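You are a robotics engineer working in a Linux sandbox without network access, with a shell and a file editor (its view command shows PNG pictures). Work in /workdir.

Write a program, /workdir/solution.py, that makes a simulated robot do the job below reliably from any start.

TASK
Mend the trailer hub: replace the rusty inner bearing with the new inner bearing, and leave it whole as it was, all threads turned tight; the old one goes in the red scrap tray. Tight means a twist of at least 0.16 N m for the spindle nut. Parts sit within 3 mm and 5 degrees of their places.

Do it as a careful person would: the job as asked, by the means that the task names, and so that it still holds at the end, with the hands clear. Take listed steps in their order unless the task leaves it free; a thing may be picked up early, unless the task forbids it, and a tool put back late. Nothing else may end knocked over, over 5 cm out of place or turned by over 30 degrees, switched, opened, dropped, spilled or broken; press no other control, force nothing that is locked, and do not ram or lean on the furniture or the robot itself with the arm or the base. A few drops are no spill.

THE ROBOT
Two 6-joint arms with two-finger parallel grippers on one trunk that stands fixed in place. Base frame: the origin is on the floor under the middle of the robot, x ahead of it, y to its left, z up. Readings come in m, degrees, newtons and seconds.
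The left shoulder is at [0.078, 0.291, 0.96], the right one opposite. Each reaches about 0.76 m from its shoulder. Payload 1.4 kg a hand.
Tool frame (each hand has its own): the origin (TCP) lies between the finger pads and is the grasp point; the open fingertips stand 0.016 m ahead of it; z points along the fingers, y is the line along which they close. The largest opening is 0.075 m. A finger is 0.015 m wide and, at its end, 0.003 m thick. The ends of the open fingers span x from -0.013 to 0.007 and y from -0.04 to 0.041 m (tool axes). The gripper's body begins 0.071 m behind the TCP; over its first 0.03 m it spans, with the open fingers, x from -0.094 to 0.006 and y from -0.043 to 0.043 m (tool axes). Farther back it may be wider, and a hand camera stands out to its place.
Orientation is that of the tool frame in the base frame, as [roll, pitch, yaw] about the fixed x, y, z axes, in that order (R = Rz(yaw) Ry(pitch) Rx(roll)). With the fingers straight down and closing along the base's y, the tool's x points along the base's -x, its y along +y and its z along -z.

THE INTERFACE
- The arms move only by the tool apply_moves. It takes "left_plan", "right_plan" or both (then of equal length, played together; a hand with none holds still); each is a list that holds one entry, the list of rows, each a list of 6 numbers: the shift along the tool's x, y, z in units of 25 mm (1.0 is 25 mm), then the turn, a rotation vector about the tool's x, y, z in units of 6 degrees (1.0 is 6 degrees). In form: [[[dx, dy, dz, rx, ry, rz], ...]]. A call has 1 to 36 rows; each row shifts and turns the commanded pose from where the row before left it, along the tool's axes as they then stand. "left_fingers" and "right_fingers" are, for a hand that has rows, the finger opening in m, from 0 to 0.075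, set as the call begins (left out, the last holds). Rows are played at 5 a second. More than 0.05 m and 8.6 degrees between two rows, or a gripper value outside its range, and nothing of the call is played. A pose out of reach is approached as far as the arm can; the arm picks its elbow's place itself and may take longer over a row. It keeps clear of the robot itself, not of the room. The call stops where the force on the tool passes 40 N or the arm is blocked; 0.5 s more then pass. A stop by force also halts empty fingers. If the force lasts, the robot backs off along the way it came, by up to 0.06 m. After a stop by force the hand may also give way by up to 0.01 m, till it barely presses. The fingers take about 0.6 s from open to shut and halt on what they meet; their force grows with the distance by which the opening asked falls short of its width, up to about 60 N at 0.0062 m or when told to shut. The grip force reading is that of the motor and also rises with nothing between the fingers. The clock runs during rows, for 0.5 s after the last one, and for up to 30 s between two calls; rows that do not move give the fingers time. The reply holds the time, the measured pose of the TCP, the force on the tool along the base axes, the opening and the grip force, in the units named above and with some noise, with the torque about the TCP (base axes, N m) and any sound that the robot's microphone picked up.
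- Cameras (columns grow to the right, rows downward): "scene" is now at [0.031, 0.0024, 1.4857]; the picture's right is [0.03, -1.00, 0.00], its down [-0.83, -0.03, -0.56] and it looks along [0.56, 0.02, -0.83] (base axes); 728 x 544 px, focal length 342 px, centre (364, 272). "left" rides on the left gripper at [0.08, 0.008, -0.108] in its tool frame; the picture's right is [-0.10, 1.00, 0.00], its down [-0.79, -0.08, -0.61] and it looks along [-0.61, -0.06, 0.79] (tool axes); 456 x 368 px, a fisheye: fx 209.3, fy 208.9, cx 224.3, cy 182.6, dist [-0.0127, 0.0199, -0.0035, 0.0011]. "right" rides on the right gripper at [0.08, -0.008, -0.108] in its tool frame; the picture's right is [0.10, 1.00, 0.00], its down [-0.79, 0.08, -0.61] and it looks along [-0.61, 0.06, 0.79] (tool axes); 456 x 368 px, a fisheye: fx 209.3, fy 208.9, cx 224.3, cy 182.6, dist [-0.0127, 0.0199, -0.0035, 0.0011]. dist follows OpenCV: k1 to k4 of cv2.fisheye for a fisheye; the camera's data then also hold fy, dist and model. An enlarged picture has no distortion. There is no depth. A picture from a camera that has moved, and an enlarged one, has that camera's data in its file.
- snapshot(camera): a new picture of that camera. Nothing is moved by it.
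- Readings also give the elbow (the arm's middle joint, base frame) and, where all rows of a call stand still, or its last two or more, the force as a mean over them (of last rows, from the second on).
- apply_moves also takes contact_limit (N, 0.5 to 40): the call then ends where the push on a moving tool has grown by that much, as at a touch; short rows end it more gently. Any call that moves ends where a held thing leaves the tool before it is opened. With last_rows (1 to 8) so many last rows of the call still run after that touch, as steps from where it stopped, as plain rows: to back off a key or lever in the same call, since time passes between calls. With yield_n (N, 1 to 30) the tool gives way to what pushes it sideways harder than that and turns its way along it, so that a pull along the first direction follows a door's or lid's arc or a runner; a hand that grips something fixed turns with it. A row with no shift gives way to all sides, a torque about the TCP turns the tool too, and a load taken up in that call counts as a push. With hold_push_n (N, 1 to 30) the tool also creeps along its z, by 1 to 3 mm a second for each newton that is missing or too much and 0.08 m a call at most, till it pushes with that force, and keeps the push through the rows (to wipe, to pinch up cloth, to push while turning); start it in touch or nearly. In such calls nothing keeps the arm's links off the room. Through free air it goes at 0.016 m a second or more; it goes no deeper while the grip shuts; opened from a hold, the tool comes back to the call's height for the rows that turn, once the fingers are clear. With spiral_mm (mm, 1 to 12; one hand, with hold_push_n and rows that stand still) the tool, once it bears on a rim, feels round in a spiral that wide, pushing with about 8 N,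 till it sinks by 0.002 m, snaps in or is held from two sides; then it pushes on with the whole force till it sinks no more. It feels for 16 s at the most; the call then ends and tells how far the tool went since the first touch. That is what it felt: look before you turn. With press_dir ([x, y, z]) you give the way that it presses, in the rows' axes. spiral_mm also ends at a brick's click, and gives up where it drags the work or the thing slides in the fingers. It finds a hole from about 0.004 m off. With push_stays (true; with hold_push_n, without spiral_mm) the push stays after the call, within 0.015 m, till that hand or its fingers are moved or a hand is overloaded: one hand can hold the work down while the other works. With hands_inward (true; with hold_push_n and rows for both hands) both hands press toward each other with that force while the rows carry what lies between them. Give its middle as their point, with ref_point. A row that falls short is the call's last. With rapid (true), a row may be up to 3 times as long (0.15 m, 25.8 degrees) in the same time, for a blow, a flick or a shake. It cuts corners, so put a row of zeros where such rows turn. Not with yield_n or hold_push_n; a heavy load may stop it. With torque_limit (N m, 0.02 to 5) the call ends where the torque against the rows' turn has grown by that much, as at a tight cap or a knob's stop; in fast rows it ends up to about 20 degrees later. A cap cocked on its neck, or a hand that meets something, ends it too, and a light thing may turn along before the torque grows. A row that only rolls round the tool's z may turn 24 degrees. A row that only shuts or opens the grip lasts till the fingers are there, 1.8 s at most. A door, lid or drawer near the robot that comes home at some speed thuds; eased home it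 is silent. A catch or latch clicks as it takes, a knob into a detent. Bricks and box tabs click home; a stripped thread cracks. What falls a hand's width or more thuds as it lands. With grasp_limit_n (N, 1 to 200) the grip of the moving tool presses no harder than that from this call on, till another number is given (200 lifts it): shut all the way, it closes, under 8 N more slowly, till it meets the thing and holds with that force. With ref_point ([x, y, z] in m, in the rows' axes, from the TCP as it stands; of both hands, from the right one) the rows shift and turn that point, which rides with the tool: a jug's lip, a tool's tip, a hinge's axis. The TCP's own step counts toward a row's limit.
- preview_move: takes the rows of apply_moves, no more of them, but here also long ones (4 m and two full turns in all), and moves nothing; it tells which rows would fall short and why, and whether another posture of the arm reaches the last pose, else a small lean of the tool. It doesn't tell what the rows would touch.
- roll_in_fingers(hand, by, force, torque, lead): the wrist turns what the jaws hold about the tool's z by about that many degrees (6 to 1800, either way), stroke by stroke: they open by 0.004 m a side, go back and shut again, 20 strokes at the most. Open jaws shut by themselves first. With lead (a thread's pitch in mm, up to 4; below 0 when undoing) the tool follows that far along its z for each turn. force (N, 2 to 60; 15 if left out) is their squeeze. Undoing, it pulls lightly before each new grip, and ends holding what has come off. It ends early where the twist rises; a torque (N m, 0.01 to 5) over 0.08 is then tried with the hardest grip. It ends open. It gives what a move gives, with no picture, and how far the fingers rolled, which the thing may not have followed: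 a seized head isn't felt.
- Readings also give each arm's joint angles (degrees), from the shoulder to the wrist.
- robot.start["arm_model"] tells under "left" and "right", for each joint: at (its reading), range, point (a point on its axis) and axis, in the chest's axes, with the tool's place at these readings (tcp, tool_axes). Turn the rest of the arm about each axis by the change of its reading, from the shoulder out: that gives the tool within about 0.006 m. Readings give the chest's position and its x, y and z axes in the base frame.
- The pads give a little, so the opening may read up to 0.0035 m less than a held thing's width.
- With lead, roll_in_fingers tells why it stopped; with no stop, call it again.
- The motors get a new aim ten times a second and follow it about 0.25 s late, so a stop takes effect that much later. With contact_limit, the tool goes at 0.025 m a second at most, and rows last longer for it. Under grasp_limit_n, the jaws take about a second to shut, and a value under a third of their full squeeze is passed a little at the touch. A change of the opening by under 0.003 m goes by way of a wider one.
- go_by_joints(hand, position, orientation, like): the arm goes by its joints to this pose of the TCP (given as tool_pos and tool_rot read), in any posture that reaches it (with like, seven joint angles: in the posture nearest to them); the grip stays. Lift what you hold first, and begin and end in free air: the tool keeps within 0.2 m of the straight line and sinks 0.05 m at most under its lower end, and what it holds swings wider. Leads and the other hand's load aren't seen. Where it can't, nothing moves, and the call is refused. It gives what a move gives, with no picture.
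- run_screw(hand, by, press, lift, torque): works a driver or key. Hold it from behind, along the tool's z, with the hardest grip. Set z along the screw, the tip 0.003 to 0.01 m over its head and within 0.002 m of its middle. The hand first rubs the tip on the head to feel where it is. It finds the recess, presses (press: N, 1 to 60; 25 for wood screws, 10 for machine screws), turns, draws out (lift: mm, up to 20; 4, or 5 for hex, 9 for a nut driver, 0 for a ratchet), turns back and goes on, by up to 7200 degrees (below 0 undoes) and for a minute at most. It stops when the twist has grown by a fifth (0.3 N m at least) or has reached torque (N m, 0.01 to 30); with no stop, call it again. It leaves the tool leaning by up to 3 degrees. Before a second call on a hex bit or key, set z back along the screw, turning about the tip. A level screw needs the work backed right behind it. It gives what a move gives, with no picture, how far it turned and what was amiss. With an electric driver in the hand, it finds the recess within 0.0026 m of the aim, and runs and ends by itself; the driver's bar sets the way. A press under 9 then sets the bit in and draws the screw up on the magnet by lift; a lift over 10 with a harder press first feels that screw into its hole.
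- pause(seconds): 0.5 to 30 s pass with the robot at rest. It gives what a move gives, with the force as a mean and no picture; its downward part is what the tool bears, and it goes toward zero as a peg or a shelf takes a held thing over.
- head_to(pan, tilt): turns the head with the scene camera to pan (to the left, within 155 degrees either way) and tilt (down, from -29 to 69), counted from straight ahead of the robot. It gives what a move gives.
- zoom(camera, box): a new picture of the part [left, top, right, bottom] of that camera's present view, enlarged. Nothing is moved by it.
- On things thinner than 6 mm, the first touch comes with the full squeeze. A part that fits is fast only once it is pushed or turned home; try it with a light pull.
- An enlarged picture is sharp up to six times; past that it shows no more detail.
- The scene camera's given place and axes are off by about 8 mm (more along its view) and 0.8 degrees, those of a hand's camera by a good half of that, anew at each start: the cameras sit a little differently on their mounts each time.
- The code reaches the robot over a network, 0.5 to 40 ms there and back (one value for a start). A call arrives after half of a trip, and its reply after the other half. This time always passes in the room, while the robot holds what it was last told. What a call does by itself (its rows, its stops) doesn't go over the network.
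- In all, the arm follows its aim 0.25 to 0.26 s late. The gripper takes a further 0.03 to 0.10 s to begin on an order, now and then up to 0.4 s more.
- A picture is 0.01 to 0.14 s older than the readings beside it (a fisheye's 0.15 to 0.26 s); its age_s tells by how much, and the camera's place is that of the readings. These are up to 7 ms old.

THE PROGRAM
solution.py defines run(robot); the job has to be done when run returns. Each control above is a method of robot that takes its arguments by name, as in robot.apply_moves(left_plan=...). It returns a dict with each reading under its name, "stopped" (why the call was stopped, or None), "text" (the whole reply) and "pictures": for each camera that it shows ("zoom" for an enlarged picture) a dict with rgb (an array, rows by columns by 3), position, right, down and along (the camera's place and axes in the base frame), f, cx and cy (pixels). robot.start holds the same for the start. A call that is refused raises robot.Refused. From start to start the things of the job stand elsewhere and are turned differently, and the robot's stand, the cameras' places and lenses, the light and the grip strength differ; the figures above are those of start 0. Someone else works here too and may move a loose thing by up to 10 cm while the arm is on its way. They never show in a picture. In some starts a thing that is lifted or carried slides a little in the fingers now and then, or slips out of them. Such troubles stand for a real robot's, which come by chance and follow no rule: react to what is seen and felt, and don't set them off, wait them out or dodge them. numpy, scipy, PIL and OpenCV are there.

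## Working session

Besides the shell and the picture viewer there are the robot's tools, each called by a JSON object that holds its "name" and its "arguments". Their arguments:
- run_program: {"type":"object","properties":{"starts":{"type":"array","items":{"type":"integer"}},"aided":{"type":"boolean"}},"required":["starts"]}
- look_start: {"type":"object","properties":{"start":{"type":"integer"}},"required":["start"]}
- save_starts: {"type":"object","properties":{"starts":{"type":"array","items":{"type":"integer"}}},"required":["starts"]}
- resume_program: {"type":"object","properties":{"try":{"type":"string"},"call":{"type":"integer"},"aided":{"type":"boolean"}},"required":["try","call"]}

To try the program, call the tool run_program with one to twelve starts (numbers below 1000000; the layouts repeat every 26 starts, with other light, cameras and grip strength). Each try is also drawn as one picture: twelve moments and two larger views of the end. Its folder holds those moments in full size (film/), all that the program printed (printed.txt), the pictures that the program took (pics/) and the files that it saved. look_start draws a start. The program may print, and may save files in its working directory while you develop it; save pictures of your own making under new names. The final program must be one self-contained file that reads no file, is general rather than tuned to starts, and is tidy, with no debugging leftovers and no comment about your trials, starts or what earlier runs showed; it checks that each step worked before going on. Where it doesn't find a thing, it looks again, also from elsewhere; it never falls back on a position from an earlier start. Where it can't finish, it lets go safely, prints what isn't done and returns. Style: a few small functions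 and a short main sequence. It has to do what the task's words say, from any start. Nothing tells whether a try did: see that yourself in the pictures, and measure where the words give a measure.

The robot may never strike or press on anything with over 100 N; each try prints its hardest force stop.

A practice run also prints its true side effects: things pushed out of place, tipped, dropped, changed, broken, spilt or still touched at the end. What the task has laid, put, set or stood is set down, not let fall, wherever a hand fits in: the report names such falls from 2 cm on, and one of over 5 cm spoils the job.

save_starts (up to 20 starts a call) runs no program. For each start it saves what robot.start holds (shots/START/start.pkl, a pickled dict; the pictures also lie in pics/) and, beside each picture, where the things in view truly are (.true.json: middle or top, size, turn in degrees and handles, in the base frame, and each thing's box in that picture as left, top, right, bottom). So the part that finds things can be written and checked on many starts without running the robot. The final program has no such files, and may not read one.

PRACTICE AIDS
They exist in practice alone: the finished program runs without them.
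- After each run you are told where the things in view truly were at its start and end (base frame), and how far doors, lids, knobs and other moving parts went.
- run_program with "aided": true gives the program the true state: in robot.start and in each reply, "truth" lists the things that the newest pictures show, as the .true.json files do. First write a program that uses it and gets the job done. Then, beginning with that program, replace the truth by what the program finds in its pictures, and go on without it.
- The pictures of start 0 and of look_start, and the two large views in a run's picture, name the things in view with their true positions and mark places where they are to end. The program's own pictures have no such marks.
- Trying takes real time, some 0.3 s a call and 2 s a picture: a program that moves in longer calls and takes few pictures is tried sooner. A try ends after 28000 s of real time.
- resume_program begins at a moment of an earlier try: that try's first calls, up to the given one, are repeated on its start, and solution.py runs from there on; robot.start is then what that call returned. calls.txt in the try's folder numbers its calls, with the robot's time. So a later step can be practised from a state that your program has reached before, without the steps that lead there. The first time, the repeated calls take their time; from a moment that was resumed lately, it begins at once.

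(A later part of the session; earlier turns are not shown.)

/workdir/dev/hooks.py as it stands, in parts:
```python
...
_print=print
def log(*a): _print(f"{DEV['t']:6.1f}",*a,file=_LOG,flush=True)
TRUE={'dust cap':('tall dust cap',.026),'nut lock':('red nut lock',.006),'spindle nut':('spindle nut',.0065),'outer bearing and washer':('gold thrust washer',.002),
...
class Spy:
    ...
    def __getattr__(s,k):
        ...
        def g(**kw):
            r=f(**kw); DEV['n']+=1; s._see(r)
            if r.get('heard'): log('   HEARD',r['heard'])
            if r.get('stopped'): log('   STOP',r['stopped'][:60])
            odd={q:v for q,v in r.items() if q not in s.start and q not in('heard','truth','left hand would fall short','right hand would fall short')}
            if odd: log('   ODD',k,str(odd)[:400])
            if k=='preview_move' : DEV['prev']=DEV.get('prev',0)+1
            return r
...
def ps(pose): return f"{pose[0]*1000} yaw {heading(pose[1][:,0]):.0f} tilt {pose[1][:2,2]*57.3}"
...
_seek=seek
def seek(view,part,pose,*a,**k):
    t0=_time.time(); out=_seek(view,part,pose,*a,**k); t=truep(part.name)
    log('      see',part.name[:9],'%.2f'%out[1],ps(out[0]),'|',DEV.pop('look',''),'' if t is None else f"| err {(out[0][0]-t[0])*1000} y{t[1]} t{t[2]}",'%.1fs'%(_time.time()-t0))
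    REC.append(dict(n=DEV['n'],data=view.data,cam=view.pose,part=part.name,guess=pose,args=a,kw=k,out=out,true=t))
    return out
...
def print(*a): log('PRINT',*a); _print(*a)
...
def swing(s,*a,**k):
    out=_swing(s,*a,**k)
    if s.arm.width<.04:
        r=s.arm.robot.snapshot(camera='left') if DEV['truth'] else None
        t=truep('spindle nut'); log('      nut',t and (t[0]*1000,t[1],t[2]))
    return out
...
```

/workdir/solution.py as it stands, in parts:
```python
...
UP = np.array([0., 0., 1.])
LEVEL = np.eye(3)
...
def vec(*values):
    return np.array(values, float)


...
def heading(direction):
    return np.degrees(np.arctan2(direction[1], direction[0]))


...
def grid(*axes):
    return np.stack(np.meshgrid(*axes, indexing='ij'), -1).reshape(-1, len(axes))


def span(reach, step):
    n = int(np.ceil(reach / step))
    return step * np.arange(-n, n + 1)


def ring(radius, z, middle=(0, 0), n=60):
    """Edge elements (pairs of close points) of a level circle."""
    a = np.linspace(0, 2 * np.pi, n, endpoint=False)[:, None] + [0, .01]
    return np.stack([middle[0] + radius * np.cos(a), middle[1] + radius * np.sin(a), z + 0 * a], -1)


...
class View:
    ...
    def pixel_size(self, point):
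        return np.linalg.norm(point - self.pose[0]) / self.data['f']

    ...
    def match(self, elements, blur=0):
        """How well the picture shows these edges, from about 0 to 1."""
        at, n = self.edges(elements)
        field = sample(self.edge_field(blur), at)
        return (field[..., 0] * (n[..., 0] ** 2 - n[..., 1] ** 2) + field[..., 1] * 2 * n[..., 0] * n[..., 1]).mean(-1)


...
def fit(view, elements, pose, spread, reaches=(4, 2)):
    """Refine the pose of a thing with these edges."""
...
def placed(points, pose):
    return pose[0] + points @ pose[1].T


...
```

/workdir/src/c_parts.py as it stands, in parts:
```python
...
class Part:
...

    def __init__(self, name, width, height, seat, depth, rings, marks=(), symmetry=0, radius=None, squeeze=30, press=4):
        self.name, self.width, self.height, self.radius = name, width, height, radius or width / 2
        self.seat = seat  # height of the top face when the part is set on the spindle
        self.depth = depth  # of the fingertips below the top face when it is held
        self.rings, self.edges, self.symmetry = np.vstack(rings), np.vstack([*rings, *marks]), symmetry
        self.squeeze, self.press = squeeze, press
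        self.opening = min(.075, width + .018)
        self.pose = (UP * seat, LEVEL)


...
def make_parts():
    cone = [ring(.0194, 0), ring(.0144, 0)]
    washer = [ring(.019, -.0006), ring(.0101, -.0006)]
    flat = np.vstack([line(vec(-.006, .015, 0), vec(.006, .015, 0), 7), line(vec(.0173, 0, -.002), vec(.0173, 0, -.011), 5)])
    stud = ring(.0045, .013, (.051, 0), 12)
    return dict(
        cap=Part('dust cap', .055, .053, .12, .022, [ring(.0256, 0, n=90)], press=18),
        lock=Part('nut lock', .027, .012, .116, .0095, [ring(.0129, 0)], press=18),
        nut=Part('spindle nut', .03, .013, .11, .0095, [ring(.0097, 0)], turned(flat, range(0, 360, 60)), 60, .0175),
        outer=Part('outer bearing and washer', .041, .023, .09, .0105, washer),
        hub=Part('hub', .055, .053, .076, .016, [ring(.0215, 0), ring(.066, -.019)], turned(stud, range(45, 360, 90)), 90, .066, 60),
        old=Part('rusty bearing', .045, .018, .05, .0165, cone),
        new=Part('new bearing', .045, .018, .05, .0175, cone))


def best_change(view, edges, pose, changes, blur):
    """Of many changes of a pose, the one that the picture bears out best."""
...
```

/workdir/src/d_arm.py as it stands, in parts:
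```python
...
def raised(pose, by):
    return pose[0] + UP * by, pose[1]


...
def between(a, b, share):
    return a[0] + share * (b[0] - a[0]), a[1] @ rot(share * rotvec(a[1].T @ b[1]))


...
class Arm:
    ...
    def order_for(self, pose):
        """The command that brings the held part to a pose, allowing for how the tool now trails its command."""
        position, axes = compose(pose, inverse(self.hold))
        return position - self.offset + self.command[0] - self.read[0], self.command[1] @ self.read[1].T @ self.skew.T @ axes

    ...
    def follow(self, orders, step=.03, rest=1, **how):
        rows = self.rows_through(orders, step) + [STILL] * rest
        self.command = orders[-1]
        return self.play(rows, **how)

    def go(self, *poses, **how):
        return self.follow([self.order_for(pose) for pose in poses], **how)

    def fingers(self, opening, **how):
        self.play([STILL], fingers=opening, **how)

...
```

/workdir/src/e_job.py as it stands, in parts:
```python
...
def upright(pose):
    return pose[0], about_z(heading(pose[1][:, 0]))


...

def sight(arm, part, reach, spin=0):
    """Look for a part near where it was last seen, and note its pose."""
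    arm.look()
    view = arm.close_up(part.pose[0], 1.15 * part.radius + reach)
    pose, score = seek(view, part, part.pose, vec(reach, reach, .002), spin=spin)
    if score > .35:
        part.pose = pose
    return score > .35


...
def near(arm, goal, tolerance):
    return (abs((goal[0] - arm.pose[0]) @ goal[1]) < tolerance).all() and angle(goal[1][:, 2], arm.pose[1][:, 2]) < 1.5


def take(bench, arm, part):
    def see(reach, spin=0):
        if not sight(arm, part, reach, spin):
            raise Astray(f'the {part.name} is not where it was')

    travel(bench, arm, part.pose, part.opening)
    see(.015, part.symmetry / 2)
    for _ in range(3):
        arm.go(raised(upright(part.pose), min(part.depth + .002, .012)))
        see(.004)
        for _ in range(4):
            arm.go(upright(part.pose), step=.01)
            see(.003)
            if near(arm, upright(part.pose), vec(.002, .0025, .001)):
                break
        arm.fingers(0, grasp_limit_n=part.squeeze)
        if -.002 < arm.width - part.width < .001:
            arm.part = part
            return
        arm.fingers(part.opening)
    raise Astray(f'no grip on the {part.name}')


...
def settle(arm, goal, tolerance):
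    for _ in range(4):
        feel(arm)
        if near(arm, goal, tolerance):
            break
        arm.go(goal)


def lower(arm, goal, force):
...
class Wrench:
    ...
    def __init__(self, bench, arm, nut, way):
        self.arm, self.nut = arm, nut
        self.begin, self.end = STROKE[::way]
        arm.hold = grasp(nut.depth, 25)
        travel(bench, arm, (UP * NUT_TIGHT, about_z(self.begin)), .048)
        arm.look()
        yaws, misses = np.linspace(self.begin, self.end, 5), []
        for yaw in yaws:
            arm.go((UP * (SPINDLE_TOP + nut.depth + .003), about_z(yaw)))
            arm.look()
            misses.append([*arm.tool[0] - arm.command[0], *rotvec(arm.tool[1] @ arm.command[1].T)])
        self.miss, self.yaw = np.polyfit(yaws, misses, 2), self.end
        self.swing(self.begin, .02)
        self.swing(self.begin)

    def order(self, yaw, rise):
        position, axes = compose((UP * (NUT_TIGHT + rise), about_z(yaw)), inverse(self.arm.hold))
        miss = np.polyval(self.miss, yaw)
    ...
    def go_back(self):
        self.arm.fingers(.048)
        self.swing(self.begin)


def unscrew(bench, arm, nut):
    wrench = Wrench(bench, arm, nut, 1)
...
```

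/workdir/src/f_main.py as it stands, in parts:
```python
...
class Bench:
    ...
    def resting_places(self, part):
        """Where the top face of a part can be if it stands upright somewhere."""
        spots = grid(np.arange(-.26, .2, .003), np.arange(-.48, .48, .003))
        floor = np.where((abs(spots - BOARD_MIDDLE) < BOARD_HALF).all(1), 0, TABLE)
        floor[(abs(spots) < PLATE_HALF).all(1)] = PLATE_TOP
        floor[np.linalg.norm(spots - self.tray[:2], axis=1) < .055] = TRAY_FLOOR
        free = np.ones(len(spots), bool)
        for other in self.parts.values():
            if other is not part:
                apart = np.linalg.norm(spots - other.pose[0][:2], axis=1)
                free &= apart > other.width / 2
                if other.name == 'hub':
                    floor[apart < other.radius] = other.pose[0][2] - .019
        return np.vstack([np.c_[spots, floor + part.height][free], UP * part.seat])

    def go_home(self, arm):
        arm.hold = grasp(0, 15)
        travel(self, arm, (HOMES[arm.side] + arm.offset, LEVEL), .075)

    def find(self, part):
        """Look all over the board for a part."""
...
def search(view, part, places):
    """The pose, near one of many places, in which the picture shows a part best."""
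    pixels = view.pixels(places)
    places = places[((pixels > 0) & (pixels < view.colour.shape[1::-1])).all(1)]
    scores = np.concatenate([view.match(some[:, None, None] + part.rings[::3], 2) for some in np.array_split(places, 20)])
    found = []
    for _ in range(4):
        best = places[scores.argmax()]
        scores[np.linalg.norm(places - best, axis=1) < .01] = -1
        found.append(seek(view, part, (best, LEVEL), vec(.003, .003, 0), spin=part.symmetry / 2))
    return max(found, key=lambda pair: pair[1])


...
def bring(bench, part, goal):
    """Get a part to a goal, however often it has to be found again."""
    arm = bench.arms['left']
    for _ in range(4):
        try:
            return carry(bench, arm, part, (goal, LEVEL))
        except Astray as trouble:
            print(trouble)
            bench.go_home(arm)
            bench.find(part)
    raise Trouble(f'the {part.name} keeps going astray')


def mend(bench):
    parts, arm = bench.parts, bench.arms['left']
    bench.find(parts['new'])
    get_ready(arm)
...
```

```bash
cd /workdir && grep ODD runs/021_start6/log.txt | grep joint | sed -n '1p;2p;30p' | cut -c1-250; grep -v ODD runs/021_start6/log.txt | awk '$1>184 && $1<232' | grep -v "see spindle n 0.[0-4]" | cut -c1-170 | sed 's/| look.*| err/err/' | head -60
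```

```text
   2.4    ODD apply_moves {"left joints allow a turn about the tool's z of": [80.0, -170.0]}
   4.7    ODD apply_moves {"right joints allow a turn about the tool's z of": [150.0, -100.0]}
  59.6    ODD apply_moves {"left joints allow a turn about the tool's z of": [150.0, -90.0]}
 187.1 #147 l 17r [  0.7   0.8 106.7] yaw 30 tilt [0.2 0.4] lag [3.  1.1 0.7] F [-3.2  2.1 -2.8] Tz -0.11 w 0.0295 25.2 
 187.1       nut (array([  0. ,   0. , 110.5]), -90.0, 0)
 188.1 #149 l 2r [  0.6   0.4 108.5] yaw 30 tilt [0.3 0.5] lag [ 2.9  0.6 -4.5] F [ -4.1   2.9 -10.1] Tz -0.03 w 0.0295 25.2 
 188.1       nut (array([  0. ,   0. , 110.5]), -90.0, 0)
 189.1 #151 l 2r [  0.5   0.4 106.8] yaw 30 tilt [0.2 0.5] lag [2.8 0.7 2.8] F [ 6.3 -3.8  3.8] Tz 0.0 w 0.0295 25.1 
 189.1       nut (array([  0. ,   0. , 110.5]), -90.0, 0)
 190.1 #153 l 1r [ -0.9   2.  105.3] yaw 30 tilt [ 0.3 -0.3] lag [1.5 2.1 1.2] F [ 1.3 -1.1  0.5] Tz -0.03 w 0.0475 0.1 
 194.0 #154 l 17r [ -9.4   4.  105.5] yaw -91 tilt [ 3.2 -3. ] lag [1.6 3.2 2.9] F [ 5.3 -1.7 -0.2] Tz 0.03 w 0.0475 0.1 
 195.5 #155 l 1r [ -7.5   3.5 106.1] yaw -91 tilt [ 2.6 -2.9] lag [3.4 2.7 3.5] F [ 4.  -1.6  1.8] Tz 0.01 w 0.0297 25.0 {'grasp_limit_n': 25}
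 199.5 #156 l 17r [  0.5   0.5 108.1] yaw 30 tilt [0.1 0.1] lag [2.8 0.7 2. ] F [-4.4  2.2 -1.2] Tz -0.08 w 0.0297 24.3 
 199.5       nut (array([  0. ,   1. , 111.5]), 30.0, 1)
 200.4 #158 l 2r [  0.4   0.6 113.9] yaw 30 tilt [0.2 0.1] lag [2.7 0.8 0.9] F [-1.1  1.3 -0.9] Tz 0.0 w 0.0297 24.7 
 200.4       nut (array([ -1. ,   1. , 117.5]), 30.0, 0)
 201.4 #160 l 2r [  0.6   0.6 107.4] yaw 30 tilt [0.1 0. ] lag [2.9 0.8 3.3] F [ 0.6  0.6 -0.5] Tz 0.0 w 0.0297 24.5 
 201.4       nut (array([ -1. ,   1. , 110.5]), 30.0, 1)
 202.4 #162 l 1r [ -0.1   1.5 105.4] yaw 30 tilt [0.3 0. ] lag [2.2 1.7 1.4] F [-0.9  0.7 -0.8] Tz 0.0 w 0.0475 0.0 
 202.4 === CARRY spindle nut [  0.   0. 110.] yaw -30 tilt [0. 0.] -> [-130.  180.   13.] yaw 0 tilt [0. 0.] lean 17 previews 2 call 164
 205.2 #165 l 11r [ -0.5   1.4 131.1] yaw -30 tilt [-0.  -0.4] lag [1.7 3.1 1.6] F [-3.   0.7 -1.2] Tz 0.01 w 0.0475 0.1 
 205.2       see spindle n 0.51 [ -0.3   0.5 111.6] yaw -30 tilt [-0.1 -0.2] err [-0.3  0.5  1.1] y30.0 t0 1.5s
 207.7 #168 l 2r [ -0.9   1.8 123.8] yaw -30 tilt [ 0.2 -0.1] lag [1.1 4.4 2.3] F [ 3.4 -1.7  0.8] Tz -0.01 w 0.0475 0.1 
 207.7       see spindle n 0.54 [ -0.8   0.6 111.6] yaw -30 tilt [ 0.1 -0. ] err [-0.8  0.6  1.1] y30.0 t0 0.1s
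 209.0 #171 l 3r [ -1.5   0.2 111.1] yaw -30 tilt [0.1 0.1] lag [0.5 4.  1.7] F [ 0.6 -0.3  0.3] Tz -0.04 w 0.0475 0.0 
 209.0       see spindle n 0.58 [ -0.9   0.7 111.5] yaw -30 tilt [ 0.1 -0.1] err [-0.9  0.7  1. ] y30.0 t0 0.1s
 210.1 #174 l 2r [ -0.7   0.8 110.6] yaw -30 tilt [-0.1  0.1] lag [0.7 4.1 0.8] F [-1.1  0.9 -0.6] Tz 0.0 w 0.0475 0.0 
 210.1       see spindle n 0.57 [ -1.4   0.6 111.5] yaw -30 tilt [0.1 0. ] err [-1.4  0.6  1. ] y30.0 t0 0.1s
 211.3 #177 l 2r [ -0.5  -0.2 112.4] yaw -30 tilt [-0.3  0.1] lag [1.5 3.3 1.7] F [-2.3  1.  -0.4] Tz -0.04 w 0.0475 0.1 
 211.3       see spindle n 0.55 [ -1.    0.4 111.3] yaw -30 tilt [-0.1  0.1] err [-1.   0.4  0.8] y30.0 t0 0.1s
 212.4 #180 l 2r [ -0.    0.5 111.8] yaw -30 tilt [-0.  0.] lag [2.5 3.4 2.2] F [-3.1  1.4 -1.1] Tz 0.0 w 0.0475 0.1 
 212.4       see spindle n 0.56 [ -1.1   0.4 111.3] yaw -30 tilt [-0.   0.1] err [-1.1  0.4  0.8] y30.0 t0 0.1s
 214.1 #183 l 1r [ -1.4   0.  109.9] yaw -30 tilt [ 0.3 -0.2] lag [1.7 3.6 0.5] F [-3.2  1.8  0.1] Tz -0.03 w 0.0295 27.8 {'grasp_limit_n': 30}
 215.7 #184 l 5r [ -0.7   0.3 122.9] yaw -30 tilt [ 0.3 -0.1] lag [1.1 3.9 1.5] F [-2.5  1.2 -0.5] Tz 0.01 w 0.0295 27.5 
 216.6 #185 l 2r [  0.8   0.4 134.2] yaw -30 tilt [-0.3  0.1] lag [1.9 4.3 0.7] F [-1.4  0.6 -1.5] Tz 0.01 w 0.0295 27.8 
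 216.6       see spindle n 0.56 [  0.1  -0.1 135.5] yaw -30 tilt [-1.1  0.5] err [-1.9  0.9  1. ] y30.0 t1 0.2s
 219.1    STOP stopped in row 9 (left hand): the held thing left the tool; 
 219.1 #188 l 12r [-81.1 109.9  47.3] yaw -12 tilt [-0.9  0.6] lag [0. 0. 0.] F [-3.3  1.   0.8] Tz -0.02 w 0.0 13.5 
 219.1 PRINT the spindle nut slipped from the fingers
 222.4 #189 l 14r [-279.4  358.9  250.1] yaw -0 tilt [ 0.  -0.5] lag [ 0.6  1.4 -0.2] F [-1.  -0.7 -0.9] Tz 0.05 w 0.0746 0.1 
 222.4       see spindle n 0.75 [-101.1  225.2   13.4] yaw 7 tilt [-0.4 -0.3] |  | err [-3.1  0.2  0.9] y6.0 t0 0.1s
 222.4       see spindle n 0.77 [-100.6  225.6   12.5] yaw 7 tilt [-0.6 -0.1] |  | err [-2.6  0.6  0. ] y6.0 t0 0.1s
 222.4 === CARRY spindle nut [-100.6  225.6   12.5] yaw 7 tilt [0. 0.] -> [-130.  180.   13.] yaw 0 tilt [0. 0.] lean 17 previews 2 call 195
 227.8 #196 l 11r [-101.   224.5   33.2] yaw 7 tilt [0.4 0.4] lag [0.2 0.3 1.1] F [-0.3 -0.4  0.1] Tz 0.01 w 0.0482 0.1 
 227.8       see spindle n 0.74 [-99.5 225.2  13.6] yaw 5 tilt [-0.2  0.3] err [-1.5  0.2  1.1] y6.0 t0 1.5s
 230.4 #199 l 2r [-100.6  225.8   25.3] yaw 5 tilt [-0.4  0.3] lag [-1.   0.9  1.3] F [-0.2 -1.3  0.1] Tz -0.02 w 0.0482 0.0 
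 230.4       see spindle n 0.75 [-99.4 225.3  13.6] yaw 6 tilt [-0.1  0. ] err [-1.4  0.3  1.1] y6.0 t0 0.1s
 231.7 #202 l 3r [-98.9 224.4  13.3] yaw 6 tilt [-0.  -0.2] lag [-0.5  0.   1. ] F [-0.4  0.   0.1] Tz 0.0 w 0.0482 0.1 
 231.7       see spindle n 0.76 [-99.3 224.2  13.7] yaw 6 tilt [-0.  0.] err [-1.3 -0.8  1.2] y6.0 t0 0.1s
```

```bash
cd /workdir && python3 - <<'E'
s=open('src/c_parts.py').read()
a=s.index('def seek(')
s=s[:a]+'''def seek(view, part, pose, reach, lean=0, spin=False):
    """Search round a pose for the part, by reach along each axis and lean degrees about its y; returns pose and match."""
    pixel = view.pixel_size(pose[0])
    step = max(.001, 2 * pixel)
    for fineness in (1, 3):
        changes = grid(*(span(r, step / fineness) for r in reach), [0], span(np.radians(lean), np.radians(4 / fineness)), [0])
        changes = np.c_[changes[:, :3] @ pose[1].T, changes[:, 3:] @ pose[1].T]
        edges = part.rings if spin else part.edges
        pose = best_change(view, edges[::3 - fineness // 2], pose, changes, max(1, round(.7 * step / fineness / pixel)))
        reach, lean = vec(step, step, step), min(lean, 4)
    if spin and part.symmetry:
        turns = np.radians(span(part.symmetry / 2, 1.5))[:, None] * pose[1][:, 2]
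        pose = best_change(view, part.edges, pose, np.c_[0 * turns, turns], 2)
    pose = fit(view, part.edges, pose, vec(.005, .005, .003, .03, .03, .05 if part.symmetry else 1e-4))
    return pose, view.match(placed(part.edges, pose))
'''
s=s.replace("symmetry=0, radius=None, squeeze=30","symmetry=0, radius=None, squeeze=60")
s=s.replace("[ring(.0256, 0, n=90)], press=18)","[ring(.0256, 0, n=90)], squeeze=30, press=18)").replace("[ring(.0129, 0)], press=18)","[ring(.0129, 0)], squeeze=30, press=18)")
s=s.replace("90, .066, 60)","90, .066)").replace(".05, .0165, cone",".05, .0175, cone")
open('src/c_parts.py','w').write(s)

s=open('src/d_arm.py').read()
s=s.replace('''    def fingers(self, opening''','''    def correct(self, goal):
        """A small step toward a goal; the joints overshoot such steps."""
        self.follow([self.order_for(between(self.pose, goal, .6))], rest=0)

    def fingers(self, opening''')
open('src/d_arm.py','w').write(s)

s=open('src/e_job.py').read()
s=s.replace("def sight(arm, part, reach, spin=0):","def sight(arm, part, reach, spin=False):").replace("def see(reach, spin=0):","def see(reach, spin=False):").replace("see(.015, part.symmetry / 2)","see(.015, spin=True)")
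s=s.replace('''        for _ in range(4):
            arm.go(upright(part.pose), step=.01)
            see(.003)
            if near(arm, upright(part.pose), vec(.002, .0025, .001)):
                break
''','''        arm.go(upright(part.pose), step=.01)
        for _ in range(4):
            see(.003)
            if near(arm, upright(part.pose), vec(.002, .0025, .001)):
                break
            arm.correct(upright(part.pose))
''')
s=s.replace('''            break
        arm.go(goal)
''','''            break
        arm.correct(goal)
''')
s=s.replace('''        self.swing(self.begin)

    def order''','''        self.swing(self.begin)
        self.trail = arm.command[0] - arm.read[0]

    def order''')
s=s.replace('''        self.arm.fingers(.048)
        self.swing(self.begin)
''','''        self.arm.fingers(.048)
        self.swing(self.begin)
        position, axes = self.arm.command
        self.arm.command = (position + self.arm.read[0] + self.trail) / 2, axes
''')
open('src/e_job.py','w').write(s)

s=open('src/f_main.py').read()
s=s.replace('''        free = np.ones(len(spots), bool)
        for other in self.parts.values():
            if other is not part:
                apart = np.linalg.norm(spots - other.pose[0][:2], axis=1)
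                free &= apart > other.width / 2
''','''        free = np.linalg.norm(spots, axis=1) > part.radius + .012
        for other in self.parts.values():
            if other is not part:
                apart = np.linalg.norm(spots - other.pose[0][:2], axis=1)
                free &= apart > other.width / 2 + part.width / 2 - .003
''')
s=s.replace("spin=part.symmetry / 2))","spin=True))")
s=s.replace('''            print(trouble)
            bench.go_home(arm)
            bench.find(part)
''','''            print(trouble)
            lost_at, part.pose = part.pose, (UP * part.seat, LEVEL)
            if np.linalg.norm(lost_at[0][:2]) < .03:
                arm.go(raised(arm.pose, .01), fingers=part.opening)
                if sight(arm, part, .004, spin=True):
                    continue
            bench.go_home(arm)
            bench.find(part)
''')
open('src/f_main.py','w').write(s)

s=open('dev/hooks.py').read()
s=s.replace('''            odd={q:v for q,v in r.items() if q not in s.start and q not in('heard','truth','left hand would fall short','right hand would fall short')}
            if odd: log('   ODD',k,str(odd)[:400])
''','''            odd={q:v for q,v in r.items() if q not in s.start and q not in('heard','truth') and 'joints allow' not in q and 'mean f' not in q}
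            if odd and k=='apply_moves': log('   ODD',k,str(odd)[:300])
''')
s=s.replace("""    log('      see',part.name[:9],'%.2f'%out[1],ps(out[0]),'|',DEV.pop('look',''),'' if t is None else f"| err {(out[0][0]-t[0])*1000} y{t[1]} t{t[2]}",'%.1fs'%(_time.time()-t0))""",
"""    log('      see',part.name[:5],'%.2f'%out[1],ps(out[0]),'' if t is None else f"| err {(out[0][0]-t[0])*1000} y{t[1]:.0f} t{t[2]}",'|',DEV.pop('look',''))""")
s=s.replace("""def ps(pose): return f"{pose[0]*1000} yaw {heading(pose[1][:,0]):.0f} tilt {pose[1][:2,2]*57.3}\"""","""def ps(pose): return f"{pose[0]*1000} y{heading(pose[1][:,0]):.0f} t{pose[1][:2,2]*57.3}\"""")
s=s.replace("""def log(*a): _print(f"{DEV['t']:6.1f}",*a,file=_LOG,flush=True)""","""import re as _re
def log(*a): _print(f"{DEV['t']:6.1f}",_re.sub(r'\\[ +','[',_re.sub(r' +',' ',' '.join(map(str,a)))),file=_LOG,flush=True)""")
s=s.replace("REC.append(dict(","if len(REC)<400: REC.append(dict(")
open('dev/hooks.py','w').write(s)
E
cat > dev/brief.sh <<'E'
#!/bin/bash
# events of a run
grep -E "CARRY|PRINT|HEARD|ODD|FAILED|STOP.*(left the|passed|blocked|torque)|NOTE" runs/$1/log.txt | cut -c1-${2:-150}
E
chmod +x dev/brief.sh; cat src/*.py dev/hooks.py > solution.py
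```

```text
(no output)
```

{"name": "run_program", "arguments": {"starts": [16,3], "aided": true}}

```text
start 16: the program ran to its end; ended at 366 s after 448 calls; force stops 0; side effects: none; picture: runs/022_start16/film.png
truly, at the start (base frame, m): new inner bearing middle [0.498, -0.132, 0.758], turned -96.0 degrees; four stud aluminum hub middle [0.44, 0.065, 0.805], turned -90.0 degrees; tall dust cap middle [0.44, 0.065, 0.843], turned -90.0 degrees; scrap top [0.382, -0.21, 0.753], turned 12.0 degrees; red scrap tray middle [0.382, -0.21, 0.761], turned 12.0 degrees; hub job board middle [0.405, 0.065, 0.748], turned -90.0 degrees; spindle stand middle [0.44, 0.065, 0.805], turned -90.0 degrees
truly, at the end (base frame, m): green grease seal middle [0.439, 0.065, 0.775], turned -89.0 degrees; new inner bearing middle [0.498, -0.132, 0.758], turned -96.0 degrees; four stud aluminum hub middle [0.437, 0.223, 0.782], turned -90.0 degrees; small outer bearing middle [0.312, 0.165, 0.758], turned -86.0 degrees; gold thrust washer middle [0.312, 0.166, 0.77], turned -86.0 degrees; spindle nut middle [0.311, 0.246, 0.755], turned -60.0 degrees; red nut lock middle [0.31, 0.319, 0.755], turned -51.0 degrees; tall dust cap middle [0.405, 0.342, 0.776], turned -50.0 degrees; rusty inner bearing middle [0.366, -0.183, 0.762], turned -116.0 degrees; scrap top [0.382, -0.195, 0.753], turned 9.0 degrees; red scrap tray middle [0.382, -0.195, 0.761], turned 9.0 degrees
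the rusty bearing did not stay where it was put
the rusty bearing did not stay where it was put
the rusty bearing did not stay where it was put
the rusty bearing did not stay where it was put
Not finished: the rusty bearing keeps going astray

start 3: the program ran to its end; ended at 357 s after 457 calls; force stops 0; side effects: hb hub is still touched; picture: runs/022_start3/film.png
truly, at the start (base frame, m): new inner bearing middle [0.456, 0.008, 0.758], turned -29.0 degrees; four stud aluminum hub middle [0.54, 0.165, 0.805], turned -90.0 degrees; tall dust cap middle [0.54, 0.165, 0.843], turned -90.0 degrees; scrap top [0.435, -0.125, 0.753], turned -90.0 degrees; red scrap tray middle [0.435, -0.125, 0.761], turned -90.0 degrees; hub job board middle [0.505, 0.165, 0.748], turned -90.0 degrees; spindle stand middle [0.54, 0.165, 0.805], turned -90.0 degrees
truly, at the end (base frame, m): green grease seal middle [0.539, 0.165, 0.775], turned -90.0 degrees; new inner bearing middle [0.539, 0.165, 0.79], turned -7.0 degrees; four stud aluminum hub middle [0.535, 0.167, 0.831], turned -90.0 degrees; small outer bearing middle [0.411, 0.265, 0.758], turned -78.0 degrees; gold thrust washer middle [0.411, 0.265, 0.77], turned -79.0 degrees; spindle nut middle [0.411, 0.344, 0.755], turned -60.0 degrees; red nut lock middle [0.414, 0.417, 0.755], turned -53.0 degrees; tall dust cap middle [0.502, 0.437, 0.776], turned -56.0 degrees; rusty inner bearing middle [0.433, -0.127, 0.762], turned -124.0 degrees; scrap top [0.435, -0.125, 0.753], turned -90.0 degrees; spindle stand middle [0.54, 0.165, 0.805], turned -90.0 degrees; hub job board middle [0.505, 0.165, 0.748], turned -90.0 degrees; hub leaflet middle [0.844, 0.14, 0.873], turned -76.0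 degrees; red scrap tray middle [0.435, -0.125, 0.761], turned -90.0 degrees
the rusty bearing did not stay where it was put
Not finished: the hub does not go onto its seat
```

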